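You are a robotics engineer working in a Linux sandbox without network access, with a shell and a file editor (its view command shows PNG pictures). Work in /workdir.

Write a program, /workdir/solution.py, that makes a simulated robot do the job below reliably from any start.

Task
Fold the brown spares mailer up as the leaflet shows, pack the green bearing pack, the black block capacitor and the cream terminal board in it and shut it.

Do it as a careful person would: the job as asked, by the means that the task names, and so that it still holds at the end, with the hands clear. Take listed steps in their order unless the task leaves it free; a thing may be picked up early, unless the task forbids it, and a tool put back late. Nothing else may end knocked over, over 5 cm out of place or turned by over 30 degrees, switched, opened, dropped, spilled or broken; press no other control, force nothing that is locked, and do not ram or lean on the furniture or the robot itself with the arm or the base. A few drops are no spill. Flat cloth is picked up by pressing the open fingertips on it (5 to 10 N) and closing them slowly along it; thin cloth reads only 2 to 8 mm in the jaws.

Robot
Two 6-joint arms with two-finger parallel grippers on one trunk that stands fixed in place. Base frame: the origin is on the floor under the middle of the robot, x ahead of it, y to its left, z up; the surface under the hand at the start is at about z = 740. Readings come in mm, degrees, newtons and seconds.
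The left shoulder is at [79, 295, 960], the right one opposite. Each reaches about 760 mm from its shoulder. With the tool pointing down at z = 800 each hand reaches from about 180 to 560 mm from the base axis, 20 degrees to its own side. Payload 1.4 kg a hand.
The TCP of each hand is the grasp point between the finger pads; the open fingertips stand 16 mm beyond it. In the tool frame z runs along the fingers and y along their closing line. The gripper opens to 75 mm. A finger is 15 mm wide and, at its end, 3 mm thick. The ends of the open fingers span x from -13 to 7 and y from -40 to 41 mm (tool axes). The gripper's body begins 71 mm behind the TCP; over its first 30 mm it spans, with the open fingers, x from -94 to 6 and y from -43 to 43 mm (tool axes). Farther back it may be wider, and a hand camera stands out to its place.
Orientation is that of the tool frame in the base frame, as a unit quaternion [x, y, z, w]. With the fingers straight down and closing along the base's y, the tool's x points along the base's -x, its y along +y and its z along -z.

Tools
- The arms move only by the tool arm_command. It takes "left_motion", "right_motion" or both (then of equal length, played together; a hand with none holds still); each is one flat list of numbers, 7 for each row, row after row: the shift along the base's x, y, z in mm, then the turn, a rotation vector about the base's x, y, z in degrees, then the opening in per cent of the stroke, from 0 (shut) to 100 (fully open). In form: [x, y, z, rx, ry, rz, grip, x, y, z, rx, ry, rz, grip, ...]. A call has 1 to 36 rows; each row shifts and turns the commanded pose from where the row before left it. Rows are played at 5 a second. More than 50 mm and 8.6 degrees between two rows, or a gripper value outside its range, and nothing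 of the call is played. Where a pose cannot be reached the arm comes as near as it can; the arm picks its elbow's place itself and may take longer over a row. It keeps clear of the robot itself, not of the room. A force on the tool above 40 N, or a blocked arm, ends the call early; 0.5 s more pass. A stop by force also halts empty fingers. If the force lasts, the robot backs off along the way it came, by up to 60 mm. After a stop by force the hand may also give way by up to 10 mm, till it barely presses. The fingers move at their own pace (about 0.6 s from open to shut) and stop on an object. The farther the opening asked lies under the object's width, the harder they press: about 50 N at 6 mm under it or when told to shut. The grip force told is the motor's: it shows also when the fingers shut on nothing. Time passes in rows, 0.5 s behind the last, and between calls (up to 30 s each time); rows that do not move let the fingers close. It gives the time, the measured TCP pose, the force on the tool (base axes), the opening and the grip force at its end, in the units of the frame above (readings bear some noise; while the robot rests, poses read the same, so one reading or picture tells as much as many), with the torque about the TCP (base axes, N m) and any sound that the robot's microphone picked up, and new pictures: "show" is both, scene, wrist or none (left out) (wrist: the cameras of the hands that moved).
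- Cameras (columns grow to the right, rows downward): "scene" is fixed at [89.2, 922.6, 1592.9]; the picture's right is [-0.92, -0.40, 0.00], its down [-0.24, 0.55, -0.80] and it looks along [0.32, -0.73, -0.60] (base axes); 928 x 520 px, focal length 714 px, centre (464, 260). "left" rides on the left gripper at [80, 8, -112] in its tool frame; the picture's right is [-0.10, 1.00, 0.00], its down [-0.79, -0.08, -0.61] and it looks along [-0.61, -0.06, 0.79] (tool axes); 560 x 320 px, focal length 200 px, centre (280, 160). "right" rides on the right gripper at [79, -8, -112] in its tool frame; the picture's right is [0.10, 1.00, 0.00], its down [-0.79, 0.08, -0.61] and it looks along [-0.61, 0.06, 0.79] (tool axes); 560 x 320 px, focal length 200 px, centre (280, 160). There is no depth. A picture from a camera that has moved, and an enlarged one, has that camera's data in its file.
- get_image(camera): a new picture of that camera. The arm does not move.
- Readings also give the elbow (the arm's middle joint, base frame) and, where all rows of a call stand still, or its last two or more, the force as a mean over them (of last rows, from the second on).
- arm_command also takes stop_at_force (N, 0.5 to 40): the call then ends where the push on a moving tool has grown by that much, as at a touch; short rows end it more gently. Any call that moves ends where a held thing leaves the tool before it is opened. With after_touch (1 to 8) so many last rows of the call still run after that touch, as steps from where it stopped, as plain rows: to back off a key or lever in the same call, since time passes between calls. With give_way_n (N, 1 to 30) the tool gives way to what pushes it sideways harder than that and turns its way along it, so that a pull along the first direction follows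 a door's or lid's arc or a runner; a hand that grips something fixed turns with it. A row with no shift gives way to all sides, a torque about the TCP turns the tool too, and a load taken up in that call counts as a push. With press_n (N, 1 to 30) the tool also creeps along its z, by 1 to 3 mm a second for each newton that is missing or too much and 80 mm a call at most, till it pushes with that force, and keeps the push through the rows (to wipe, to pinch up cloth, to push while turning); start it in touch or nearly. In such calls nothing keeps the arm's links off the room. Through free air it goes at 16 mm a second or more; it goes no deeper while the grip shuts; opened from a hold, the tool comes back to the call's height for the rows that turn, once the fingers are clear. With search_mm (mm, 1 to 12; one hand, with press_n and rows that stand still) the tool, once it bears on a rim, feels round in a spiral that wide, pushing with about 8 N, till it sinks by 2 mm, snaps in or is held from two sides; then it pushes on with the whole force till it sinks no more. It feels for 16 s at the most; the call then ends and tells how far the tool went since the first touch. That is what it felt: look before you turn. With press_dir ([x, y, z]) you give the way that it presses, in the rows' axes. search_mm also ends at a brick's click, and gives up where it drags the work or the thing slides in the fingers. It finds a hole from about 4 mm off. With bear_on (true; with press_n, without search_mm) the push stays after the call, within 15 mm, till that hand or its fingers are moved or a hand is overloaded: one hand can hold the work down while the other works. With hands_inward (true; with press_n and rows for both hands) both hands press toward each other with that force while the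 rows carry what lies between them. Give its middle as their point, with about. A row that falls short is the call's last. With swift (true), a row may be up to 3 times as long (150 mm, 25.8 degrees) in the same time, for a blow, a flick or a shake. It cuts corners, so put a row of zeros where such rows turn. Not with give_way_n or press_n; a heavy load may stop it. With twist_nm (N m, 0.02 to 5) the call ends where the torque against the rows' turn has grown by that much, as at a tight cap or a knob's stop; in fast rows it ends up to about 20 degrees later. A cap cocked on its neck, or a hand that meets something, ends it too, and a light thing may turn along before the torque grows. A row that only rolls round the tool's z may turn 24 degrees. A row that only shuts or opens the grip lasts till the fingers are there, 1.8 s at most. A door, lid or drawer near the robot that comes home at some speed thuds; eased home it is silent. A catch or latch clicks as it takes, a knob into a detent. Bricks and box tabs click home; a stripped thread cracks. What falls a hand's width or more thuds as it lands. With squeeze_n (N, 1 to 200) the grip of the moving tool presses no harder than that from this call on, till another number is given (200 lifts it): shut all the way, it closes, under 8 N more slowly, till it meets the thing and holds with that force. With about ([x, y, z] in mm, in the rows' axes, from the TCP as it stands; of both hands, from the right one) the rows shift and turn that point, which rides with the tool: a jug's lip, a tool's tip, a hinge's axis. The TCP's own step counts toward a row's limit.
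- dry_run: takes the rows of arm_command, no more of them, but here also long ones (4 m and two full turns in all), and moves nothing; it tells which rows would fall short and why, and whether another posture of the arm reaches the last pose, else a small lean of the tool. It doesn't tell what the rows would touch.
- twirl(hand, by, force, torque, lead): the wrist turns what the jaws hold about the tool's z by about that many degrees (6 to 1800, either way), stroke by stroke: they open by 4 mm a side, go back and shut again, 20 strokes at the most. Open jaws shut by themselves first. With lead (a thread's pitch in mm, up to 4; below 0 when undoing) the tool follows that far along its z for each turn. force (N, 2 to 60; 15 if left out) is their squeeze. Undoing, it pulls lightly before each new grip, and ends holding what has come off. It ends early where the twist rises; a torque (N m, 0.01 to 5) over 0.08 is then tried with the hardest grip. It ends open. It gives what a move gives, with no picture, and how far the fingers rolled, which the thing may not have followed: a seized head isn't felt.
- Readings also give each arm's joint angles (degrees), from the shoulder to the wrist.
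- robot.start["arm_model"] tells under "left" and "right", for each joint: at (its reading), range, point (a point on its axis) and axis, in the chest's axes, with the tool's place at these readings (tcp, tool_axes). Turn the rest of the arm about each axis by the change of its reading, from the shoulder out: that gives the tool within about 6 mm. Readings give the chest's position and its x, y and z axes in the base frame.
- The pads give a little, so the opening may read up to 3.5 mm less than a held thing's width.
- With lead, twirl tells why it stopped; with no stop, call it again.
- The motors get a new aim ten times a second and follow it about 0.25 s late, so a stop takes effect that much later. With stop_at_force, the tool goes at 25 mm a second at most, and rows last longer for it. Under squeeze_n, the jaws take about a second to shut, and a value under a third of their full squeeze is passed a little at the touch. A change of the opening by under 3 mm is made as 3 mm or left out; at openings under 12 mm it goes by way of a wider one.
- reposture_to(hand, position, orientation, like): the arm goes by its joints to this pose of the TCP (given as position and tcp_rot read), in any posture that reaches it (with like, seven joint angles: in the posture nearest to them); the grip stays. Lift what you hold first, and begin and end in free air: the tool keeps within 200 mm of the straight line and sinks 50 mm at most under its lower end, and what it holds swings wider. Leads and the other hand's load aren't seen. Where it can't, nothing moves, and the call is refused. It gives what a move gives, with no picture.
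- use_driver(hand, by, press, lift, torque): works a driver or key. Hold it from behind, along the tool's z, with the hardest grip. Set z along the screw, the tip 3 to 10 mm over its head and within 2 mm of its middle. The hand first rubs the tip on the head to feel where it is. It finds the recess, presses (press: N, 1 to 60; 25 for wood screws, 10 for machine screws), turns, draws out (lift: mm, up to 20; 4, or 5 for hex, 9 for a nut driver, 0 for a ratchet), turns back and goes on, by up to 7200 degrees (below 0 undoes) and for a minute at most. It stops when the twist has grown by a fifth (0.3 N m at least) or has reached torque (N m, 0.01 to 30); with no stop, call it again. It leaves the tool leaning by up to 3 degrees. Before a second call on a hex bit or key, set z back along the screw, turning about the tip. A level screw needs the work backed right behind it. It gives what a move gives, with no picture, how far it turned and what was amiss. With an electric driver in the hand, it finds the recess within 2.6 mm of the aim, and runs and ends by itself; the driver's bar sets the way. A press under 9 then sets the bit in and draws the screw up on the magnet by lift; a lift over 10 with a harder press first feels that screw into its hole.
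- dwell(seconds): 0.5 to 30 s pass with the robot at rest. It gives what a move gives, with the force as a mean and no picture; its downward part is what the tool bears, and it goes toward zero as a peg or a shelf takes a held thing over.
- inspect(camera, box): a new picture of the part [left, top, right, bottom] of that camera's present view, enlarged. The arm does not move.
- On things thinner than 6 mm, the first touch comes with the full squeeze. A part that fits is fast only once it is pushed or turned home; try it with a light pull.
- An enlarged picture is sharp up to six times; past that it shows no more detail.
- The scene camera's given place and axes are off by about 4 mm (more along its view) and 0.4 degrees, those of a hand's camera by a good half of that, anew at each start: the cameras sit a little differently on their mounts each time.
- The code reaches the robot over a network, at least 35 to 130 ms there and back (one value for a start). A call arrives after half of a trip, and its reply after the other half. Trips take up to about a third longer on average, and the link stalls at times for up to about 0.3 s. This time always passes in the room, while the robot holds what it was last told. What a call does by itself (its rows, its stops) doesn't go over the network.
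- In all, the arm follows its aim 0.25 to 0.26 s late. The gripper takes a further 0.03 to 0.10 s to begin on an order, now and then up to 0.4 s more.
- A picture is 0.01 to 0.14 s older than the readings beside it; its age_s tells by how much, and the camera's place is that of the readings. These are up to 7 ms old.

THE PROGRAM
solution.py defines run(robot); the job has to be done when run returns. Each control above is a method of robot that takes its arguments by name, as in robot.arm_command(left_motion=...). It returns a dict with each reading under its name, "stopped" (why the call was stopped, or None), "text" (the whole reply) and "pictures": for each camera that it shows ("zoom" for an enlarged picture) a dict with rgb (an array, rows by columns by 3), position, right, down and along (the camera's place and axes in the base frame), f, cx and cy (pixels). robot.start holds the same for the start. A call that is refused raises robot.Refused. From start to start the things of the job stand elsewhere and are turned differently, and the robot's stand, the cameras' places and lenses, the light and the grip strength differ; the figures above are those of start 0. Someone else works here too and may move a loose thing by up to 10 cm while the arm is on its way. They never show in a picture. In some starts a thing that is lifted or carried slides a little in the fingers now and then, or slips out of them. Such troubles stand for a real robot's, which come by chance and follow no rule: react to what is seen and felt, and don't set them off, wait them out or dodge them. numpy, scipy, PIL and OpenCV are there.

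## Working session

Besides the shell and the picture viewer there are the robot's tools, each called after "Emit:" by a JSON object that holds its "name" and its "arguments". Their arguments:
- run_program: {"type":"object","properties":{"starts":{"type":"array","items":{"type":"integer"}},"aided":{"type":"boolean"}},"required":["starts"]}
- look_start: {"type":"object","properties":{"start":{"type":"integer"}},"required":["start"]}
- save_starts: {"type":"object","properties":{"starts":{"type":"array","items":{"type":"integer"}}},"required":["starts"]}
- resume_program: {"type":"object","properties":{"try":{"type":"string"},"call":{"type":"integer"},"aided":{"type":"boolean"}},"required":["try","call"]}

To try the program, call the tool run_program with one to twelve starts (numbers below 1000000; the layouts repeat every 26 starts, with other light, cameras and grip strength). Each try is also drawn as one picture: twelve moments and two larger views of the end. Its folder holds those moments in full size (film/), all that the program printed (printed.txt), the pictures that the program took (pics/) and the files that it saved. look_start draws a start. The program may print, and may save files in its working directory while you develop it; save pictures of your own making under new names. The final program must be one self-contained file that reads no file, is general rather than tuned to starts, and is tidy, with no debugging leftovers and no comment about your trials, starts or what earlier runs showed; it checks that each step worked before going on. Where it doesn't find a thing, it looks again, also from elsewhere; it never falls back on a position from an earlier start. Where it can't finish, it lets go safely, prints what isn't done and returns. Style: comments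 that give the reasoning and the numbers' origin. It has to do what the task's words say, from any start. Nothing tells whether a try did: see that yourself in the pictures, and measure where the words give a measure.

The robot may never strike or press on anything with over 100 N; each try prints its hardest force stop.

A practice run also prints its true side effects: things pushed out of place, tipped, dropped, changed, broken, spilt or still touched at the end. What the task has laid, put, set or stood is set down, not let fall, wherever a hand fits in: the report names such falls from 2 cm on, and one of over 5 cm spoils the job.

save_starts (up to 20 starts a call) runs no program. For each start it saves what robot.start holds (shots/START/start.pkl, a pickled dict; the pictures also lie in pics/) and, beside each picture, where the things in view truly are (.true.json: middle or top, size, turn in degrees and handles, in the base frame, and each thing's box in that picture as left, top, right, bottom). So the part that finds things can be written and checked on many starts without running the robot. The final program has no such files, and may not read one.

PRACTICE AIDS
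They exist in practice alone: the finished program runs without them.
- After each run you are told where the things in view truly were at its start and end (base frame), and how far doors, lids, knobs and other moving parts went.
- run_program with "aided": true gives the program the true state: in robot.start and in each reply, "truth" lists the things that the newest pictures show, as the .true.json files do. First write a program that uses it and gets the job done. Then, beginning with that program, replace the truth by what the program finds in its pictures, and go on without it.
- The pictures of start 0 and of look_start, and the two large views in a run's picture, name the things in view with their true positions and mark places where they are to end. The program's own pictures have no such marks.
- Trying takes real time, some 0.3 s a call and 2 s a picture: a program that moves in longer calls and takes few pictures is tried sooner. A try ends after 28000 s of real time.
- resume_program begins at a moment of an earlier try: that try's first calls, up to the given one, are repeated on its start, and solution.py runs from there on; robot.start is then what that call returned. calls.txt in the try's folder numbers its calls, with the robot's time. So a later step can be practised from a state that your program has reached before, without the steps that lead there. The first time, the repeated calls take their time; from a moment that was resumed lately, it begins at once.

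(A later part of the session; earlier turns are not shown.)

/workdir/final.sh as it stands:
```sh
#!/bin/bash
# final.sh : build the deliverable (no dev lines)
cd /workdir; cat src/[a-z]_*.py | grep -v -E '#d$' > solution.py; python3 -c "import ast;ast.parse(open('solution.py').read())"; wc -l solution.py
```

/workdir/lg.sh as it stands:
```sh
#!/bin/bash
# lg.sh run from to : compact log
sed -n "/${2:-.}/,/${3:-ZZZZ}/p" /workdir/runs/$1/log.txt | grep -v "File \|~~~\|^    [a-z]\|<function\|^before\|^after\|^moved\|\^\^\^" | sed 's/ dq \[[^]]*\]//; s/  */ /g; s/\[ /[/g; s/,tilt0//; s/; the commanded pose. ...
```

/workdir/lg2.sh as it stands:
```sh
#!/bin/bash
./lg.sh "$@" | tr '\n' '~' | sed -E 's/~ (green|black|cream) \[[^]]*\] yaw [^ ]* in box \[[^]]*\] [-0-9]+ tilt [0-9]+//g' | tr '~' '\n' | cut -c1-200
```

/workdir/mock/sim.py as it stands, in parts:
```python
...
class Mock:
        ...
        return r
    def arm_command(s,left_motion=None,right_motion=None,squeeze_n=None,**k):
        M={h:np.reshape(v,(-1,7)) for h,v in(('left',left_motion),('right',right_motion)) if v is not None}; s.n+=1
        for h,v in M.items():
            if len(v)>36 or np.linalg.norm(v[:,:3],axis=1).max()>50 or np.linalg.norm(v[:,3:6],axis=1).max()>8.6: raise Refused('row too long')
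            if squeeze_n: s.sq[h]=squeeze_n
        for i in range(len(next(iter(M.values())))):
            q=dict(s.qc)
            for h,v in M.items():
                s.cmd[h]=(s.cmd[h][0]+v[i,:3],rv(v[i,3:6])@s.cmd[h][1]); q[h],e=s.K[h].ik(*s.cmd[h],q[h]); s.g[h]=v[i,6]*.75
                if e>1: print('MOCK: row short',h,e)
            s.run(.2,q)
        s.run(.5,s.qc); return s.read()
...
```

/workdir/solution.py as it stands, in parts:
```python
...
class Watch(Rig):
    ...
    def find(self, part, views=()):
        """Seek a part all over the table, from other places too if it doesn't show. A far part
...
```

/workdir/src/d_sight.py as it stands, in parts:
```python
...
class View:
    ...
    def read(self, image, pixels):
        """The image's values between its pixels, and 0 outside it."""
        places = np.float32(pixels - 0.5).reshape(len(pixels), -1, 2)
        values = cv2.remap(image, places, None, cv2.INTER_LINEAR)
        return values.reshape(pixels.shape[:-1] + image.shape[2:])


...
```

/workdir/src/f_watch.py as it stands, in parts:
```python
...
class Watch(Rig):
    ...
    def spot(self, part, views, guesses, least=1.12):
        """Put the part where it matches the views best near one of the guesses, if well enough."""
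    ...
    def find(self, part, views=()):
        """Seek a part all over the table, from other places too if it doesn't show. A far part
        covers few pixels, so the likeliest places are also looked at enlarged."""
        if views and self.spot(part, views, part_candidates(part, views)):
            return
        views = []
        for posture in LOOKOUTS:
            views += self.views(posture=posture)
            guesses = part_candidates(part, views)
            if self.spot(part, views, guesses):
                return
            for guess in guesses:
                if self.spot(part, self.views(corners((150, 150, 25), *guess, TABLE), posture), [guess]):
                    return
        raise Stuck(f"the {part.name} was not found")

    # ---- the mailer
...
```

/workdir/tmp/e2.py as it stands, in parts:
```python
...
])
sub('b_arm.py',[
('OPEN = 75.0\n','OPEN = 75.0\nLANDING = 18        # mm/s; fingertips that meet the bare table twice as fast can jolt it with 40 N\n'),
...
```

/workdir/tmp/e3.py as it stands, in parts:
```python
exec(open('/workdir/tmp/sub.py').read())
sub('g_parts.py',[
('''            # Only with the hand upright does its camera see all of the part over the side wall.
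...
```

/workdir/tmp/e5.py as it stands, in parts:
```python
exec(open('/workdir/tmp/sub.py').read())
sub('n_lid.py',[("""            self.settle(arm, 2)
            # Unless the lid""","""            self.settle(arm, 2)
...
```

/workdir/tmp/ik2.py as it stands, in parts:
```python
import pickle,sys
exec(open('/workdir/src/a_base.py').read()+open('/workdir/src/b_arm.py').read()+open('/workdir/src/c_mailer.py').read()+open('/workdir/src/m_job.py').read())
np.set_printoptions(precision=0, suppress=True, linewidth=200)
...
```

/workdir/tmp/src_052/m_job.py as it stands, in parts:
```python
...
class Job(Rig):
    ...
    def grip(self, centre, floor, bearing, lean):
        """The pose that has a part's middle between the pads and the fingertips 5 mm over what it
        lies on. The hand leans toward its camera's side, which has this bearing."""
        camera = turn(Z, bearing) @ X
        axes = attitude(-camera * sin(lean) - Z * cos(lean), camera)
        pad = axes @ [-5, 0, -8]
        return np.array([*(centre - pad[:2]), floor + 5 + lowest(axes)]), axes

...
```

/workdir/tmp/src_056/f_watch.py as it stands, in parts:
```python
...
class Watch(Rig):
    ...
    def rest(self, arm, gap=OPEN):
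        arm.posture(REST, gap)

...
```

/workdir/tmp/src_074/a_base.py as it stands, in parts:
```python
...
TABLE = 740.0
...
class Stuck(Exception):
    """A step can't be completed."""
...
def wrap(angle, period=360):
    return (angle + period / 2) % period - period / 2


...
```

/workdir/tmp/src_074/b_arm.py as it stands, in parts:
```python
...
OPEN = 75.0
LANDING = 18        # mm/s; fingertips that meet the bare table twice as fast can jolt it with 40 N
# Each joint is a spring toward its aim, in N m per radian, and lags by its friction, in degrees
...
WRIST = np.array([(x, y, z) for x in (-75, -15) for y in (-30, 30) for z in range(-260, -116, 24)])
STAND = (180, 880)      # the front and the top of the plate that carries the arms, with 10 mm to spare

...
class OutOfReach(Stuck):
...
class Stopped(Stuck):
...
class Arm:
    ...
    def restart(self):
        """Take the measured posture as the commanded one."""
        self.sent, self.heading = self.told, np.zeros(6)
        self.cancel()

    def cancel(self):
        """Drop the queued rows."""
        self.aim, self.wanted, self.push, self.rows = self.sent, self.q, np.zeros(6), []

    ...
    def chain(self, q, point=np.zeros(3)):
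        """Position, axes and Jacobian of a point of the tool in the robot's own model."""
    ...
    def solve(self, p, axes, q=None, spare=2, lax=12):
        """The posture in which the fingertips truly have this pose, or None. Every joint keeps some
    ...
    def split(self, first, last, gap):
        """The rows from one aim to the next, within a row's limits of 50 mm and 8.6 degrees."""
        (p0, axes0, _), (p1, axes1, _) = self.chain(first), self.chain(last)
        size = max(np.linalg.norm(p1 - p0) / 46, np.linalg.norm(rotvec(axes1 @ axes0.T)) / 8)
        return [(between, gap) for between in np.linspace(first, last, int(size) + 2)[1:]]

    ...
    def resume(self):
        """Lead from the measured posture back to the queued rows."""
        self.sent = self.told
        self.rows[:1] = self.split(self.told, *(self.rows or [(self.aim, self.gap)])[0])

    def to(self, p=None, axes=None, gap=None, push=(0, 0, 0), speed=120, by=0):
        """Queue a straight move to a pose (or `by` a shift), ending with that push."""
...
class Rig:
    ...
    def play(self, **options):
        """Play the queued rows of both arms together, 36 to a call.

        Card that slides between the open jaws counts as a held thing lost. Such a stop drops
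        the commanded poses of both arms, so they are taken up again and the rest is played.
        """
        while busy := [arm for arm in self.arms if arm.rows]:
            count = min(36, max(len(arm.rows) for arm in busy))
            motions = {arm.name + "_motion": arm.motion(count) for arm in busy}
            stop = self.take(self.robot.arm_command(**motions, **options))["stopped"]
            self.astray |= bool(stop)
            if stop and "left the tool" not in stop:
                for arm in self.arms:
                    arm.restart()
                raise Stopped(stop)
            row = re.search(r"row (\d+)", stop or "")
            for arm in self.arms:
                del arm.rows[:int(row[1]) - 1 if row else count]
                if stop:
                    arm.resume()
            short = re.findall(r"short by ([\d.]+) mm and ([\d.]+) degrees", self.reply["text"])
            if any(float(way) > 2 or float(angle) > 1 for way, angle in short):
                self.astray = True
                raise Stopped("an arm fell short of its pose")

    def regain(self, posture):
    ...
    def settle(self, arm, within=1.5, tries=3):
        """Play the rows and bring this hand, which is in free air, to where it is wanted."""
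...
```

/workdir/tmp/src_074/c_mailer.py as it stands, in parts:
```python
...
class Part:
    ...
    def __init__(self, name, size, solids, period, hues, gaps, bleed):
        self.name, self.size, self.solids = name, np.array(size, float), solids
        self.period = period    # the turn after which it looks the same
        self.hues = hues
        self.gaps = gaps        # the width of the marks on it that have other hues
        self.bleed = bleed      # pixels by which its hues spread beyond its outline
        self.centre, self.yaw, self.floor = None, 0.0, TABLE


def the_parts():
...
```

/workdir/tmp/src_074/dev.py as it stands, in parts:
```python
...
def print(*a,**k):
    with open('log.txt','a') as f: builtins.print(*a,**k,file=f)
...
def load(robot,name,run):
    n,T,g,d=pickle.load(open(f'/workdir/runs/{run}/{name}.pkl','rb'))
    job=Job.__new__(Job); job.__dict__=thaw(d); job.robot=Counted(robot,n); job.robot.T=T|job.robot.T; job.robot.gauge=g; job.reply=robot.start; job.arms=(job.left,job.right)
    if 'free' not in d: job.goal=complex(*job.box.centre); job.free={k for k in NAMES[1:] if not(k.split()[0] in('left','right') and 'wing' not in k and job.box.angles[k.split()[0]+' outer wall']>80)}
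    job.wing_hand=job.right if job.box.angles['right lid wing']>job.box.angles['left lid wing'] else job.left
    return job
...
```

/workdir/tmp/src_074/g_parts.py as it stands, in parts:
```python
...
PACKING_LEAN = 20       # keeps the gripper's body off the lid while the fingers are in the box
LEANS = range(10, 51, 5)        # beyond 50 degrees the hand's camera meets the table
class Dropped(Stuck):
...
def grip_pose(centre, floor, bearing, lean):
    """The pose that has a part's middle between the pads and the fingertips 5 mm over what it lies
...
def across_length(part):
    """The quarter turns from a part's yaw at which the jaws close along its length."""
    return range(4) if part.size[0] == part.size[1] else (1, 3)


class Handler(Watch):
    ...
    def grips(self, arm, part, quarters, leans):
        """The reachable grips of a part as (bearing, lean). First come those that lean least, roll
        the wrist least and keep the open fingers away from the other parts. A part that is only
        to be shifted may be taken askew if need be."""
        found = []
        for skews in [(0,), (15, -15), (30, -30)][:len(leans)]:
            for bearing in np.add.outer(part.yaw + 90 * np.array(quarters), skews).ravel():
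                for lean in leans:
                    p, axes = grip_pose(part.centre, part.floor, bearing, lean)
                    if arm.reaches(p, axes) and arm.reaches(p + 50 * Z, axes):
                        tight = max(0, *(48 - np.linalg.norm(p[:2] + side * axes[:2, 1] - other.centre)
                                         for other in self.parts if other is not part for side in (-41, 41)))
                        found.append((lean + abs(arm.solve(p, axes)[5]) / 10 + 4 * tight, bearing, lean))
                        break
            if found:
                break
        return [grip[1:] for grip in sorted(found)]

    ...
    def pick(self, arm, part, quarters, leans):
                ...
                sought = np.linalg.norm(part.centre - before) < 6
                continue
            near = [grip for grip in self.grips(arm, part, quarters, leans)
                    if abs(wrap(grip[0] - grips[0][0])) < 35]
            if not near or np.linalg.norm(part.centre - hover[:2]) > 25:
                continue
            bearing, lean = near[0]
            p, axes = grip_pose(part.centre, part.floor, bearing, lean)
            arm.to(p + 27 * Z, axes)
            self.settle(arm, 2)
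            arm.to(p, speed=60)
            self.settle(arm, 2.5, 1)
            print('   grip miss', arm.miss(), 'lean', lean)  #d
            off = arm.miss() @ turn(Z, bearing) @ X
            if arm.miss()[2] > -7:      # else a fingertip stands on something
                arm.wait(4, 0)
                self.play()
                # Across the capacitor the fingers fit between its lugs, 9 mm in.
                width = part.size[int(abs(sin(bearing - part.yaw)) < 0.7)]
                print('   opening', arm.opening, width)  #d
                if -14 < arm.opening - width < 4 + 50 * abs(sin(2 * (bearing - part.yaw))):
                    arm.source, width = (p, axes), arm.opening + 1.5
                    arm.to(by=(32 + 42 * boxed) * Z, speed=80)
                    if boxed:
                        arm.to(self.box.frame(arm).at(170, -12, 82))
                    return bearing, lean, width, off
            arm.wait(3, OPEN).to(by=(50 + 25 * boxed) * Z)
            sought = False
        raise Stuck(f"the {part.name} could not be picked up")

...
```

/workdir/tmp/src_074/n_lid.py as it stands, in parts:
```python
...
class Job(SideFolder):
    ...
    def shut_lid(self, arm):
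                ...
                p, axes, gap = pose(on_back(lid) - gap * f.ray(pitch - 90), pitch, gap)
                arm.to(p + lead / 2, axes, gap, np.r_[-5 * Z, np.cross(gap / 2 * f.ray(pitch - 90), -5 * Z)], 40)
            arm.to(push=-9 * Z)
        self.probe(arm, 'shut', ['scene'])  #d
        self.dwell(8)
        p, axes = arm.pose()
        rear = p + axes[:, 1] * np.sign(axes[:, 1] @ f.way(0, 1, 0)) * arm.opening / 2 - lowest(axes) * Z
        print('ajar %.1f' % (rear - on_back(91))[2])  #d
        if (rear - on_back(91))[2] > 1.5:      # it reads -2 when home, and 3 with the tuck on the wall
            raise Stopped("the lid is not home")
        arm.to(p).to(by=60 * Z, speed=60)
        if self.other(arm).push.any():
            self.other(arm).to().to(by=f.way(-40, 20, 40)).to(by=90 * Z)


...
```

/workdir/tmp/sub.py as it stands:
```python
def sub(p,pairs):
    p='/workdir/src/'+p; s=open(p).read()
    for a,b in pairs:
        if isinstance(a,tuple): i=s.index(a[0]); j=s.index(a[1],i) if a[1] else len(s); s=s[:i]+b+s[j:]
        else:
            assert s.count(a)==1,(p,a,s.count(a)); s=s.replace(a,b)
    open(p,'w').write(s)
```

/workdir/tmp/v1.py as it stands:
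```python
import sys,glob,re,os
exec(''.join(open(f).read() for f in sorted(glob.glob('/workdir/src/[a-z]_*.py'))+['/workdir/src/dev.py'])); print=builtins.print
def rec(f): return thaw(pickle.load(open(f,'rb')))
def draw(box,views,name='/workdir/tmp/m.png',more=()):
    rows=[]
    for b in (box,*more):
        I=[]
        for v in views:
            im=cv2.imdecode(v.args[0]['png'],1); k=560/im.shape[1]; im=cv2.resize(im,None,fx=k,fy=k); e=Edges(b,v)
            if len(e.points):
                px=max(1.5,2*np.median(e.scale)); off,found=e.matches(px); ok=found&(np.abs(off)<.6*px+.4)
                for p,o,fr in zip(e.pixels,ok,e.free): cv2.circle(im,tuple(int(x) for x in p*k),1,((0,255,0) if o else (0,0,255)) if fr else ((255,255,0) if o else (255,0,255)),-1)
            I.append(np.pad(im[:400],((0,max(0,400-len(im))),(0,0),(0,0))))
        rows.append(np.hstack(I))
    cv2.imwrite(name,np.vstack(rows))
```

```bash
cd /workdir; cat > tmp/v14.py <<'E'
exec(open('/workdir/tmp/v1.py').read())
def trace(run):
    f=open(f'/workdir/runs/{run}/trace.pkl','rb'); L=[]
    try:
        while 1: L.append(pickle.load(f))
    except EOFError: return L
run,side,a,b=sys.argv[1],sys.argv[2],int(sys.argv[3]),int(sys.argv[4])
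for n,k,kw,r in trace(run):
    if a<=n<=b:
        print(n,k,{x:y for x,y in kw.items() if 'motion' not in x},'t',r['t'],'q',r[side+'_joint angles'],'p',r[side+'_position'],'F',r[side+'_wrist_force'],'gap',r[side+'_finger_gap'],'|',r['stopped'])
        if side+'_motion' in kw and len(sys.argv)>5: print('     ',' '.join(str(np.round(x,1)) for x in np.reshape(kw[side+'_motion'],(-1,7))[:int(sys.argv[5])]))
        for l in r['text'].split('\n'):
            if 'reach' in l or 'hardest' in l or 'back' in l: print('     >>',l[:300])
E
python3 tmp/v14.py 074_start76 left 145 148 12; echo; python3 tmp/v14.py 074_start76 right 64 65 22; echo;  python3 tmp/v14.py 074_start77 right 69 70 12; echo; python3 tmp/v14.py 074_start55 left 50 51 6;  python3 tmp/v14.py 074_start55 right 143 144 6; ./lg2.sh 074_start76 | grep -A9 "c171" | cut -c1-150
```

```text
145 arm_command {} t 365.6 q [9.8, 41.1, 0.0, 138.5, -85.3, 55.9, 24.2] p [488.2, 116.1, 859.1] F [3.9, 1.4, 3.0] gap 2.4 | None
      [ -3.1 -10.1  33.4  -0.7  -6.3  -1.3   0. ] [-1.4 -1.8 16.3 -0.5 -5.1 -0.4  0. ] [-5.7 -0.3  9.   0.1 -4.2  0.1  0. ] [-5.7 -0.3  8.9  0.1 -4.2  0.   0. ] [-7.3 -0.3  7.8  0.1 -4.1  0.1  0. ] [-7.3 -0.3  7.8  0.1 -4.1  0.   0. ] [-8.7 -0.3  6.5  0.1 -4.1  0.1  0. ] [-8.7 -0.3  6.5  0.1 -4.1  0.1  0. ] [-9.8 -0.3  5.   0.1 -4.1  0.1  0. ] [-9.8 -0.3  5.   0.1 -4.1  0.1  0. ] [-15.3   0.6 -17.3   0.6  -1.4   0.    0. ] [-10.4  -0.2   3.9   0.3  -3.9  -0.    0. ]
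     >> stops so far: 1, the hardest at 40 N
146 arm_command {} t 367.4 q [6.9, 43.9, 0.0, 116.4, -44.5, 51.1, 29.8] p [538.1, 120.0, 822.7] F [-6.5, 1.0, 3.7] gap 2.4 | None
      [21.5  5.2 14.9 -1.2  3.1  0.7  0. ] [12.2  3.  -5.1  0.   4.2  0.8  0. ] [  3.5   1.1 -27.1   0.2   6.9  -0.1   0. ] [ 8.6  0.4 -5.8 -0.2  4.2 -0.   0. ] [ 7.3  0.3 -7.2 -0.2  4.2 -0.   0. ] [ 7.4  0.3 -7.2 -0.2  4.2 -0.   0. ]
     >> stops so far: 1, the hardest at 40 N
147 arm_command {'squeeze_n': 200} t 369.3 q [6.8, 43.8, 0.0, 116.2, -43.9, 51.1, 29.8] p [538.7, 120.7, 823.1] F [-0.4, -0.5, -0.8] gap 30.6 | None
      [ 0.  0.  0.  0.  0.  0. 40.] [ 0.  0.  0.  0.  0.  0. 40.] [ 0.  0.  0.  0.  0.  0. 40.] [-12.3  13.8  21.    0.6  -2.2  -0.4  40. ] [-11.4  13.1   6.    0.1   0.   -0.   40. ] [-11.4  13.    6.    0.1   0.   -0.   40. ]
     >> left hand out of reach, approached as far as the arm can: row 1 (row 1: the arm can't take that pose from this posture; short by 0.0 mm and 3.0 degrees)
     >> stops so far: 1, the hardest at 40 N
148 arm_command {'squeeze_n': 200} t 371.9 q [5.8, 34.3, 0.0, 118.9, -39.6, 51.2, 28.8] p [536.9, 130.2, 874.6] F [0.3, -1.5, -2.8] gap 45.6 | None
      [ 19.3 -17.   -7.9   0.3  -0.6   0.1  40. ] [ 17.6 -18.7  -8.6   0.1  -0.7   0.1  40. ] [ 0.   0.   0.   0.   0.   0.  60.8] [ 0.   0.   0.   0.   0.   0.  60.8] [-14.8  16.5   7.5   0.1   0.    0.   60.8] [-14.7  16.5   7.5   0.1   0.   -0.   60.8] [-14.7  16.5   7.5   0.1   0.   -0.   60.8] [ 6.9  0.1 31.7  0.  -1.4  0.  60.8] [-0.8  0.1 25.2  0.  -0.   0.  60.8]
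     >> stops so far: 1, the hardest at 40 N

64 arm_command {} t 187.3 q [69.8, 65.1, 0.0, 60.8, 19.3, 97.4, -62.8] p [327.3, 252.1, 772.5] F [-4.9, -12.7, 2.5] gap 0.0 | None
      [-8.9  0.9 -1.8 -0.9  0.3  0.8  0. ]
65 arm_command {} t 192.3 q [55.7, 70.9, 0.0, 51.1, 22.6, 90.4, -73.5] p [455.1, 202.2, 764.2] F [1.4, 1.4, 0.5] gap 0.0 | stopped in row 20 (right hand): the force on the tool passed its limit at 40 N (the readings are from after the stop); the commanded pose is now the measured one
      [ 3.4  9.5  5.1  2.7 -1.  -0.   0. ] [-0.   0.1 -2.6  0.  -0.   0.   0. ] [-0.   0.1 -2.6  0.  -0.   0.   0. ] [ -8.  -14.5 -23.2  -3.6   2.3   0.1   0. ] [ -8.4 -15.6 -21.9  -3.6   2.3   0.1   0. ] [ 17.4 -22.4  12.5  -1.4  -0.1  -2.1   0. ] [ 11.6 -24.3  -5.1  -3.2  -0.8  -1.9   0. ] [  9.5  -5.6 -17.2  -1.5   0.7   0.    0. ] [14.1  4.8  4.4  1.6 -0.7  0.1  0. ] [14.2  4.7  4.7  1.6 -0.8  0.1  0. ] [14.2  4.6  5.   1.6 -0.8  0.1  0. ] [ 9.8 -4.  -0.9 -0.1  0.1 -0.1  0. ] [ 9.8 -4.1 -0.9 -0.1  0.1 -0.1  0. ] [ 9.8 -4.1 -0.9 -0.1  0.1 -0.1  0. ] [ 9.8 -4.1 -0.9 -0.1  0.1 -0.1  0. ] [ 9.2 -5.2 -0.8 -0.1  0.2 -0.1  0. ] [ 9.2 -5.2 -0.8 -0.1  0.2 -0.1  0. ] [ 9.2 -5.2 -0.9 -0.1  0.2 -0.1  0. ] [ 9.2 -5.2 -0.9 -0.1  0.2 -0.1  0. ] [ 8.4 -6.2 -0.8 -0.1  0.2 -0.1  0. ] [ 8.4 -6.2 -0.8 -0.1  0.2 -0.1  0. ] [ 8.5 -6.2 -0.8 -0.1  0.2 -0.1  0. ]
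     >> stops so far: 1, the hardest at 40 N

69 arm_command {} t 195.4 q [63.5, 72.9, 0.0, 44.8, 26.4, 98.8, -61.3] p [401.0, 240.9, 776.3] F [-1.4, -1.5, 1.7] gap 0.0 | None
      [ -6.6 -16.7 -17.5  -4.    2.   -0.2   0. ]
70 arm_command {} t 198.4 q [60.2, 72.1, 0.0, 48.1, 23.9, 97.0, -64.0] p [427.5, 220.9, 768.8] F [-1.3, -4.9, 1.0] gap 0.0 | stopped in row 11 (right hand): the force on the tool passed its limit at 40 N (the readings are from after the stop); the commanded pose is now the measured one
      [ 3.4  9.   5.3  2.4 -1.2  0.1  0. ] [-0.  -0.  -2.7 -0.   0.   0.   0. ] [-0.  -0.  -2.7 -0.   0.  -0.   0. ] [ -9.8 -13.8 -24.2  -3.4   2.8   0.1   0. ] [-10.4 -14.9 -22.9  -3.4   2.8   0.    0. ] [24.4 -9.  26.1  0.4 -2.8 -2.2  0. ] [ 18.8 -19.    0.4  -1.9  -1.6  -2.2   0. ] [ 8.8 -5.3  0.5  0.2 -0.1 -0.   0. ] [ 8.8 -5.3  0.6  0.2 -0.1 -0.   0. ] [ 8.8 -5.3  0.6  0.2 -0.1 -0.   0. ] [ 8.9 -5.3  0.6  0.2 -0.1 -0.   0. ] [ 7.  -7.8 -0.7 -0.1  0.2 -0.1  0. ]
     >> stops so far: 1, the hardest at 40 N

50 arm_command {} t 154.7 q [54.1, 70.8, 0.0, 37.1, 37.4, 96.1, 10.1] p [432.5, -197.9, 806.3] F [-5.3, 6.1, -1.9] gap 0.0 | None
      [ 5.4 -6.2 14.6 -1.5 -1.1  0.1  0. ]
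51 arm_command {} t 156.7 q [54.3, 72.8, 0.0, 38.3, 34.7, 96.0, 10.2] p [431.1, -198.8, 783.5] F [0.5, 0.2, 0.5] gap 0.0 | stopped in row 5 (left hand): the force on the tool passed its limit at 40 N (the readings are from after the stop); the commanded pose is now the measured one
      [ -3.    0.3 -33.3   0.7   0.5  -0.2   0. ] [-0.   0.  -2.7 -0.   0.   0.   0. ] [-0.   0.  -2.7 -0.   0.   0.   0. ] [ -7.7  10.2 -19.    2.6   2.   -0.1   0. ] [ -8.1  10.7 -18.2   2.6   2.   -0.1   0. ] [17.1 14.  18.8  0.9 -1.9 -0.4  0. ]
     >> stops so far: 1, the hardest at 40 N
143 arm_command {} t 338.7 q [-3.7, 68.5, 0.0, 72.5, 32.7, 27.3, 1.1] p [507.8, -180.4, 751.0] F [-8.9, 3.6, 2.6] gap 0.0 | None
      [ 5.1 -5.   6.   0.6 -0.1 -0.7  0. ]
     >> stops so far: 1, the hardest at 40 N
144 arm_command {} t 340.1 q [-1.4, 67.3, 0.0, 76.2, 26.7, 26.7, 5.9] p [502.9, -160.2, 750.6] F [-5.8, 1.1, 3.1] gap 0.0 | stopped in row 3 (right hand): the force on the tool passed its limit at 40 N (the readings are from after the stop); the commanded pose is now the measured one
      [ 5.1 23.9 11.5 -2.2 -2.8  0.4  0. ] [-0.7 21.9  0.2  0.1 -0.1 -0.1  0. ] [-0.8 22.   0.3  0.1 -0.1 -0.1  0. ] [-1.8 19.3  0.9  0.1 -0.1 -0.1  0. ] [-1.8 19.3  0.9  0.1 -0.1 -0.1  0. ] [-0.9 -2.5 24.1  3.3  0.3  2.6  0. ]
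     >> stops so far: 2, the hardest at 40 N
[look BW] c171 t407 box(387,-2,-86,tilt28) BW35 LLW23 lid1  share 0.24 (431,2,-84) BW-16 FW14 lid0 | d(43.7,3.8,1.6) FW-3 BW-51 tuck+104 RBE+23 ROW-18
[look BW] c174 t407 box(387,-2,-86,tilt28)   share 0.28 (417,1,-89) BW-9 FW24 lid-2 | d(30.2,3.6,-3.1) FW+7 BW-44 lid-3 tuck+105 RFE+31 ROW+3 LFE+24 L
[look BW] c178 t471 box(387,-2,-86,tilt28)   share 0.24 (433,-3,-84) BW-9 FW17 lid1 | d(45.4,-1.2,1.6) BW-44 RFE+36 RBE+113 LFE+22 LBE+98 LOW-3 LLW-7
[look BW] c182 t504 box(387,-2,-86,tilt28) LLW20  share 0.75 (382,-4,-86) BW-1 FW125 lid2 | d(-4.9,-1.5,0.2) FW+108 BW-36 ROW+8 LFE-3
RETRY ['back wall']
CHECKPOINT retry182 call 182
[look ] c189 t538 box(380,-3,-86) BW27  share 0.90 (379,-4,-86) FW18 BW25 lid3 | d(-0.8,-0.7,0.2) tuck-3
felt 0.8
[under] c193 t555 box(380,-2,-86) BW17 LLW14 lid-2  l tip [89.9 175.8 23.6] miss [3. 2.2 -2.4] F [0.2 0.1 -0. ] gap 35.7
[wing held] c194 t557 box(380,-2,-86) BW9 LLW23  l tip [90.8 177.9 18.4] miss [3.7 0.4 -3.6] F [1. -0.2 -0.2] gap 12.2
```

```bash
cd /workdir; cat > tmp/v15.py <<'E'
exec(open('/workdir/tmp/v1.py').read())
def trace(run):
    f=open(run,'rb'); L=[]
    try:
        while 1: L.append(pickle.load(f))
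    except EOFError: return L
for n,k,kw,r in trace('/workdir/runs/074_start76/trace.pkl'):
    if n==147: print(r['text'][:900])
for fn in sorted(glob.glob('/workdir/runs/07[0-4]*/trace.pkl')):
    prev=None
    for n,k,kw,r in trace(fn):
        for l in r['text'].split('\n'):
            if 'out of reach' in l:
                s=l.split()[0]; m=np.reshape(kw.get(s+'_motion',[0]*7),(-1,7))
                print(fn.split('/')[-2],n,s,re.sub(r'.*as the arm can: ','',l)[:150],'| rows',len(m),'sum',m[:,:3].sum(0).round(0),'moved',(np.array(r[s+'_position'])-prev[s+'_position']).round(0),'dt %.1f'%(r['t']-prev['t']),'q',r[s+'_joint angles'])
        prev=r
E
python3 tmp/v15.py
```

```text
t: 369.3
left_position: [538.7, 120.7, 823.1]
left_tcp_rot: [0.014, 0.819, -0.425, 0.386]
left_wrist_force: [-0.4, -0.5, -0.8]
left_torque: [-0.01, -0.03, -0.03]
left_finger_gap: 30.6
left_grip_force: 0.2
left_joint angles: [6.8, 43.8, 0.0, 116.2, -43.9, 51.1, 29.8]
left_elbow: [261.0, 275.9, 1150.1]
left hand out of reach, approached as far as the arm can: row 1 (row 1: the arm can't take that pose from this posture; short by 0.0 mm and 3.0 degrees)
right_position: [384.8, -6.4, 757.9]
right_tcp_rot: [0.732, -0.641, -0.034, -0.23]
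right_wrist_force: [-0.9, 0.8, 18.0]
right_torque: [-0.01, 0.04, -0.02]
right_finger_gap: 0.0
right_grip_force: 43.4
right_joint angles: [44.4, 37.3, 0.0, 112.7, 3.7, 84.3, -51.8]
right_elbow: [188.9, -173.9, 1170.0]
left joints allow a turn about the tool's z of: [150.0, -80.0]
chest position: [-0.4, -0.1, 959.8]
chest axes: [[1.0, 0.0, 0.0002], [0.0, 1.0, 0.
073_start41 131 right row 1 (row 1: the arm can't take that pose from this posture; short by 0.0 mm and 3.0 degrees) | rows 6 sum [-33. -41.  35.] moved [0. 0. 0.] dt 1.4 q [8.3, 45.0, 0.0, 112.8, -41.7, 50.4, 27.2]
073_start44 179 right row 1 (row 1: the arm can't take that pose from this posture; short by 0.0 mm and 3.0 degrees) | rows 6 sum [-32. -43.  33.] moved [ 0. -1.  0.] dt 1.9 q [5.4, 46.3, 0.0, 108.8, -38.0, 46.2, 26.4]
073_start48 143 right row 10 (row 10: the arm would meet the robot's body; short by 20.0 mm and 0.0 degrees) | rows 18 sum [ -32.  183. -283.] moved [ -35.  182. -238.] dt 3.8 q [65.6, 15.6, 0.0, 136.1, 3.3, 107.4, -33.1]
073_start48 152 right row 10 (row 10: the arm would meet the robot's body; short by 25.0 mm and 0.0 degrees) | rows 18 sum [ -36.  179. -291.] moved [ -37.  183. -234.] dt 8.6 q [65.5, 14.6, 0.0, 135.7, 4.7, 107.4, -33.1]
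073_start48 165 right row 4 (row 4: the arm would meet the robot's body; short by 4.0 mm and 0.0 degrees) | rows 9 sum [-27. -11. 159.] moved [-7.  0. 22.] dt 2.0 q [66.9, 19.7, 0.0, 139.3, -6.1, 109.4, -32.2]
074_start57 66 right row 1 (row 1: joint 4 at its end (1 is at the shoulder); short by 0.0 mm and 6.0 degrees) | rows 15 sum [-46. -15. 107.] moved [-9.  1.  9.] dt 2.1 q [37.4, 68.6, 0.0, 52.2, 87.9, 60.9, -49.5]
074_start57 68 right row 1 (row 1: joint 4 at its end (1 is at the shoulder); short by 59.0 mm and 6.0 degrees) | rows 13 sum [65.  3. 88.] moved [ 1.  1. -0.] dt 1.0 q [37.4, 70.3, 0.0, 49.3, 89.9, 60.9, -49.5]
074_start61 20 right row 2 (row 2: the arm would meet the robot's body; short by 6.0 mm and 0.0 degrees) | rows 2 sum [ -5.   3. -32.] moved [ -6.   2. -26.] dt 1.9 q [23.5, 5.8, 0.0, 145.4, 32.2, 80.6, -104.7]
074_start61 31 right row 2 (row 2: the arm would meet the robot's body; short by 9.0 mm and 1.0 degrees) | rows 2 sum [ -4.   7. -32.] moved [ -4.   3. -22.] dt 1.9 q [23.6, 4.8, 0.0, 145.5, 32.7, 80.3, -104.1]
074_start61 42 right row 2 (row 2: the arm would meet the robot's body; short by 6.0 mm and 0.0 degrees) | rows 2 sum [ -4.   5. -32.] moved [ -6.   6. -26.] dt 2.0 q [24.0, 5.8, 0.0, 145.4, 32.1, 80.6, -104.0]
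074_start61 53 right row 2 (row 2: the arm would meet the robot's body; short by 7.0 mm and 0.0 degrees) | rows 2 sum [ -5.   6. -32.] moved [ -7.   3. -26.] dt 2.0 q [23.7, 5.2, 0.0, 145.5, 32.5, 80.7, -104.2]
074_start61 64 right row 2 (row 2: the arm would meet the robot's body; short by 7.0 mm and 0.0 degrees) | rows 2 sum [ -5.   6. -32.] moved [ -5.   5. -25.] dt 1.9 q [23.7, 5.6, 0.0, 145.5, 32.0, 80.7, -104.5]
074_start61 75 right row 2 (row 2: the arm would meet the robot's body; short by 7.0 mm and 1.0 degrees) | rows 2 sum [ -4.   6. -32.] moved [ -3.   3. -25.] dt 2.1 q [23.7, 5.8, 0.0, 145.3, 32.0, 80.3, -104.2]
074_start61 86 right row 2 (row 2: the arm would meet the robot's body; short by 8.0 mm and 1.0 degrees) | rows 2 sum [ -4.   7. -32.] moved [ -5.   5. -24.] dt 1.9 q [23.5, 5.4, 0.0, 145.4, 32.5, 80.3, -104.1]
074_start61 193 left row 1 (row 1: the arm can't take that pose from this posture; short by 0.0 mm and 4.0 degrees) | rows 6 sum [-35.  39.  33.] moved [ 0.  0. -0.] dt 1.8 q [10.2, 39.0, 0.0, 127.7, -52.7, 56.6, 31.9]
074_start61 386 right row 1 (row 1: the arm would meet the robot's body; short by 7.0 mm and 1.0 degrees) | rows 1 sum [-23. -11. -11.] moved [-2. -1. -0.] dt 0.7 q [24.3, 6.2, 0.0, 145.6, 29.5, 80.4, -104.5]
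074_start61 403 right row 1 (row 1: the arm would meet the robot's body; short by 8.0 mm and 2.0 degrees) | rows 1 sum [-8. -5. -7.] moved [-2. -1. -1.] dt 0.7 q [24.3, 6.2, 0.0, 145.7, 30.0, 80.1, -104.2]
074_start61 419 right row 1 (row 1: the arm would meet the robot's body; short by 3.0 mm and 1.0 degrees) | rows 1 sum [-19. -12. -10.] moved [-2. -3. -1.] dt 0.9 q [24.0, 6.3, 0.0, 145.6, 29.6, 80.4, -104.1]
074_start61 435 right row 1 (row 1: the arm would meet the robot's body; short by 3.0 mm and 0.0 degrees) | rows 1 sum [-5. -2.  6.] moved [-3. -1. -0.] dt 0.7 q [24.3, 13.1, 0.0, 147.6, 21.6, 80.5, -103.7]
074_start76 147 left row 1 (row 1: the arm can't take that pose from this posture; short by 0.0 mm and 3.0 degrees) | rows 6 sum [-35.  40.  33.] moved [1. 1. 0.] dt 1.9 q [6.8, 43.8, 0.0, 116.2, -43.9, 51.1, 29.8]
074_start76 163 left row 1 (row 1: the arm can't take that pose from this posture; short by 0.0 mm and 3.0 degrees) | rows 6 sum [-33.  41.  35.] moved [ 0. -0.  0.] dt 1.4 q [7.8, 45.3, 0.0, 112.8, -41.1, 49.3, 28.1]
074_start77 141 left row 1 (row 1: the arm can't take that pose from this posture; short by 0.0 mm and 3.0 degrees) | rows 6 sum [-34.  41.  33.] moved [0. 0. 0.] dt 1.8 q [8.4, 43.9, 0.0, 115.4, -45.1, 51.6, 28.7]
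```

```bash
cd /workdir; cat > tmp/e.py <<'E'
exec(open('/workdir/tmp/sub.py').read())
sub('b_arm.py',[('''        Card that slides between the open jaws counts as a held thing lost. Such a stop drops
        the commanded poses of both arms, so they are taken up again and the rest is played.
        """''','''        Card that slides between the open jaws counts as a held thing lost. Such a stop drops
        the commanded poses of both arms, so they are taken up again and the rest is played.
        A row that falls short ends the call too; a few degrees are no reason to give up the rest.
        """'''),
('''            self.astray |= bool(stop)
            if stop and "left the tool" not in stop:
                for arm in self.arms:
                    arm.restart()
                raise Stopped(stop)
            row = re.search(r"row (\\d+)", stop or "")
            for arm in self.arms:
                del arm.rows[:int(row[1]) - 1 if row else count]
                if stop:
                    arm.resume()
            short = re.findall(r"short by ([\\d.]+) mm and ([\\d.]+) degrees", self.reply["text"])
            if any(float(way) > 2 or float(angle) > 1 for way, angle in short):
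                self.astray = True
                raise Stopped("an arm fell short of its pose")
''','''            short = re.findall(r"row (\\d+):.*?short by ([\\d.]+) mm and ([\\d.]+) degrees", self.reply["text"])
            self.astray |= bool(stop or short)
            if stop and "left the tool" not in stop:
                for arm in self.arms:
                    arm.restart()
                raise Stopped(stop)
            if stop:
                row = re.search(r"row (\\d+)", stop)
                for arm in self.arms:
                    del arm.rows[:int(row[1]) - 1 if row else count]
                    arm.resume()
                continue
            played, way, angle = np.array(short or [(count, 0, 0)], float).max(0)
            for arm in busy:
                arm.sent = arm.rows[int(played) - 1][0]
                del arm.rows[:int(played)]
            if way > 2 or angle > 7:
                for arm in self.arms:
                    arm.cancel()
                raise Stopped("an arm fell short of its pose")
'''),
('STAND = (180, 880)      # the front and the top of the plate that carries the arms, with 10 mm to spare',
 'STAND = (195, 890)      # the front and the top of the plate that carries the arms, with 20 mm to spare'),
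('LANDING = 18        # mm/s; fingertips that meet the bare table twice as fast can jolt it with 40 N',
 'LANDING = 18        # mm/s; the bare table is hard, so the fingertips meet it slowly')])
sub('c_mailer.py',[('''        self.centre, self.yaw, self.floor = None, 0.0, TABLE
''','''        self.centre, self.yaw, self.floor = None, 0.0, TABLE
        self.blocked = []       # its place and the grip's bearing each time that a hand was stopped at it
''')])
sub('g_parts.py',[('''        the wrist least and keep the open fingers away from the other parts. A part that is only
        to be shifted may be taken askew if need be."""''','''        the wrist least and keep the open fingers away from the other parts; one that was stopped
        twice is left out. A part that is only to be shifted may be taken askew if need be."""'''),
('''                for lean in leans:
                    p, axes = grip_pose(part.centre, part.floor, bearing, lean)
''','''                stops = sum(np.linalg.norm(centre - part.centre) < 10 and abs(wrap(tried - bearing)) < 10
                            for centre, tried in part.blocked)
                for lean in leans if stops < 2 else ():
                    p, axes = grip_pose(part.centre, part.floor, bearing, lean)
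'''),
('''                        found.append((lean + abs(arm.solve(p, axes)[5]) / 10 + 4 * tight, bearing, lean))
''','''                        cost = lean + abs(arm.solve(p, axes)[5]) / 10 + 4 * tight + 30 * stops
                        found.append((cost, bearing, lean))
'''),
('''            arm.to(p + 27 * Z, axes)
            self.settle(arm, 2)
            arm.to(p, speed=60)
            self.settle(arm, 2.5, 1)
''','''            part.blocked.append((part.centre, bearing))     # unless the hand gets all the way down
            arm.to(p + 27 * Z, axes)
            self.settle(arm, 2)
            arm.to(p, speed=60)
            self.settle(arm, 2.5, 1)
            part.blocked.pop()
'''),
('''        raise Stuck(f"the {part.name} could not be picked up")''','''        raise Dropped(f"the {part.name} could not be picked up")''')])
sub('f_watch.py',[('''                    return
        raise Stuck(f"the {part.name} was not found")''','''                    return
        # Things that only resemble a part seldom score this much, and a close-up checks it before any grip.
        if not self.spot(part, views, guesses, 0.97):
            raise Stuck(f"the {part.name} was not found")''')])
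sub('n_lid.py',[('''# it reads -2 when home, and 3 with the tuck on the wall''','''# a tuck that stands on the wall keeps it 5 mm higher''')])
E
python3 tmp/e.py; sed -n 20,30p src/g_parts.py >/dev/null
cat > tmp/v16.py <<'E'
exec(open('/workdir/tmp/v1.py').read())
st=pickle.load(open(sorted(glob.glob('/workdir/shots/*/start.pkl'))[0],'rb'))
class R: start=st; Refused=Exception
job=Job(R()); part=job.parts[2]
for p in job.parts: p.centre=np.array([900.,900])
for x,y in ((250,-212),(265,-212),(262,-330),(280,-150),(260,-100)):
  for S in ((180,880),(195,890)):
    STAND=S; r=[]
    for yaw in range(0,180,15):
        part.centre,part.yaw=np.array([x,y],float),yaw
        g=job.grips(job.right,part,range(4),LEANS); h=job.grips(job.right,part,across_length(part),[PACKING_LEAN])
        r.append(('%d/%d'%(wrap(g[0][0]-yaw,90),g[0][1]) if g else '--')+('P' if h else ''))
    print(x,y,S,' '.join(r),flush=True)
E
OMP_NUM_THREADS=1 timeout 500 python3 tmp/v16.py
```

```text
250 -212 (180, 880) 0/10P 0/10P 0/20P -15/20 15/10 0/10 0/10 0/10 0/20 -15/20 15/10 0/10P
250 -212 (195, 890) 0/10P 0/10 -15/10 30/10 15/10 0/10 0/10 0/10 -15/10 30/10 15/10 0/10
265 -212 (180, 880) 0/10P 0/10P 0/10P 0/10 0/10 0/10 0/10 0/10 0/10 0/10 0/10 0/10P
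265 -212 (195, 890) 0/10P 0/10P 0/20P -15/20 15/10 0/10 0/10 0/10 0/20 -15/20 15/10 0/10P
262 -330 (180, 880) 0/10P 0/10P 0/10 -15/10 0/10 0/10 0/10 0/10 0/10 -15/10 0/10 0/10P
262 -330 (195, 890) 0/10P 0/10P -15/10 -30/10 15/10 0/10 0/10 0/10 -15/10 -30/10 15/10 0/10P
280 -150 (180, 880) 0/10P 0/10P 0/10P 0/10P 0/10 0/10 0/10 0/10 0/10 0/10 0/10P 0/10P
280 -150 (195, 890) 0/10P 0/10P 0/10P 0/10P 0/10 0/10 0/10 0/10 0/10 0/10 0/10 0/10P
260 -100 (180, 880) 0/10P 0/10P 0/10P 0/15P 0/10P 0/10 0/10 0/10 0/10 0/15 0/10 0/10P
260 -100 (195, 890) 0/10P 0/10P 0/25 0/30 15/10 0/10 0/10 0/10 0/25 0/30 15/10 0/10P
```

```bash
cd /workdir; sed -i 's/^STAND = (195, 890) .*/STAND = (190, 886)      # the front and the top of the plate that carries the arms, with room for the joints'"'"' lag/' src/b_arm.py; grep -h "out of reach" runs/*/log.txt runs/*/printed.txt 2>/dev/null | sed -E 's/.*as the arm can: //; s/[0-9]+(\.[0-9])?/N/g' | sort | uniq -c | sort -rn | head -20; grep -n "class Dropped" -A2 src/g_parts.py; grep -n "class .*Stuck" -A1 src/*.py
```

```text
     41 row N (row N: the arm would meet the other arm; short by N mm and N degrees)
     33 row N (row N: the arm would meet the robot's body; short by N mm and N degrees)
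     14 row N (row N: the arm can't take that pose from this posture; short by N mm and N degrees)
      6 row N (row N: joint N at its end (N is at the shoulder); short by N mm and N degrees)
      2 <run_path>.Stuck: the black block capacitor is out of reach
      2     raise Stuck(f"the {part.name} is out of reach")
      1 row N (row N: the arm is stretched; short by N mm and N degrees)
10:class Dropped(Stuck):
11-    pass
12-
src/a_base.py:31:class Stuck(Exception):
src/a_base.py-32-    """A step can't be completed."""
--
src/b_arm.py:31:class OutOfReach(Stuck):
src/b_arm.py-32-    pass
--
src/b_arm.py:35:class Stopped(Stuck):
src/b_arm.py-36-    pass
--
src/g_parts.py:10:class Dropped(Stuck):
src/g_parts.py-11-    pass
```

```bash
cd /workdir; cat > tmp/e.py <<'E'
exec(open('/workdir/tmp/sub.py').read())
sub('b_arm.py',[('''class OutOfReach(Stuck):
    pass''','''class OutOfReach(Stuck):
    """No posture of the arm gives a pose that was asked for."""'''),('''class Stopped(Stuck):
    pass''','''class Stopped(Stuck):
    """A move ended before its goal."""''')])
sub('g_parts.py',[('''class Dropped(Stuck):
    pass''','''class Dropped(Stuck):
    """A part that should be in the fingers is not."""''')])
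E
python3 tmp/e.py; cat > tmp/v17.py <<'E'
exec(open('/workdir/tmp/v1.py').read())
st=pickle.load(open(sorted(glob.glob('/workdir/shots/*/start.pkl'))[0],'rb'))
class R:
    start=st; Refused=Exception; k=0; sums=0
    def arm_command(s,**kw):
        s.k+=1; m=np.reshape(kw['left_motion'],(-1,7)); t=s.script.pop(0) if s.script else None
        s.sums=s.sums+m[:t[0] if t else None,:3].sum(0); print('  call rows',len(m),list(kw))
        return st|{'stopped':None,'text':'t: 1\n'+("left hand out of reach, approached as far as the arm can: row %d (row %d: the arm can't take that pose from this posture; short by %.1f mm and %.1f degrees)\n"%(t[0],t[0],t[1],t[2]) if t else '')}
for script in ([],[(2,0,3)],[(1,0,3),(1,0,4)],[(3,9,0)]):
    r=R(); r.script=script; job=Job(r); a=job.left; p0=a.chain(a.sent)[0]
    a.to(by=np.array([60,40,-90.])); job.right.to(by=Z*-10)
    try: job.play()
    except Stopped as e: print(repr(e))
    print(r.sums,a.chain(a.sent)[0]-p0,len(a.rows),len(job.right.rows),job.astray)
E
python3 tmp/v17.py; ./final.sh; grep -n "print(\|open(\|pickle\|save(\|probe\|#d" solution.py; awk 'length>120' solution.py | wc -l; python3 -m pyflakes solution.py 2>&1 | head
```

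```text
  call rows 5 ['left_motion', 'right_motion']
[ 68.2  42.2 -94.2] [ 68.2  42.2 -94.2] 0 0 False
  call rows 5 ['left_motion', 'right_motion']
  call rows 3 ['left_motion', 'right_motion']
[ 68.2  42.2 -94.2] [ 68.2  42.2 -94.2] 0 0 True
  call rows 5 ['left_motion', 'right_motion']
  call rows 4 ['left_motion', 'right_motion']
  call rows 3 ['left_motion', 'right_motion']
[ 68.2  42.2 -94.2] [ 68.2  42.2 -94.2] 0 0 True
  call rows 5 ['left_motion', 'right_motion']
Stopped('an arm fell short of its pose')
[ 35.4  27.1 -63.6] [ 35.4  27.1 -63.6] 0 0 True
2397 solution.py
2397:        print(f"Stopped: {trouble}. Not done: " + "; ".join(name for name, _ in steps) + ".")
2
python3.13: No module named pyflakes
```

```bash
cd /workdir; awk 'length>120{print NR": "$0}' solution.py; sed -n 1,40p solution.py; cp solution.py tmp/final_076.py; cp -r src tmp/src_076
```

```text
1390:                     packable = any(arm.reaches(*grip_pose(laid.centre, TABLE, laid.yaw + 90 * quarter, PACKING_LEAN), 10)
1466:             taken = [side * self.in_box(other)[:, 0] for other in self.parts if other is not part and self.packed(other)]
"""Fold the spares mailer as its leaflet shows, pack the three parts and shut it.

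Units are mm, degrees and newtons. The mailer's own frame has its origin on the table under the
middle of the base panel, x to the right, y toward the lid and z up.
"""
import copy
import re
from contextlib import suppress
from itertools import product

import cv2
import numpy as np
from scipy.optimize import least_squares, lsq_linear
from scipy.spatial.transform import Rotation

X, Y, Z = np.eye(3)
TABLE = 740.0
CARD = 3.0

# Hues as (log red/green, log green/blue), less the table's, which takes out a camera's colour cast,
# and how far pixels of that hue scatter about it.
BARE = (0.02, 0), (0.22, 0.11)
BROWN = (0.51, 0.17), (0.2, 0.17)
GREEN = (-0.3, 0.3), (0.4, 0.2)
PALE_GREEN = (0, 0.14), (0.22, 0.1)
GREY = (0.32, -0.08), (0.2, 0.11)
CREAM = (0.35, 0.05), (0.16, 0.1)
BRASS = (0.55, 0.65), (0.25, 0.45)


class Stuck(Exception):
    """A step can't be completed."""


def unit(v):
    return np.asarray(v, float) / np.linalg.norm(v)


def cos(angle):
    return np.cos(np.radians(angle))
```

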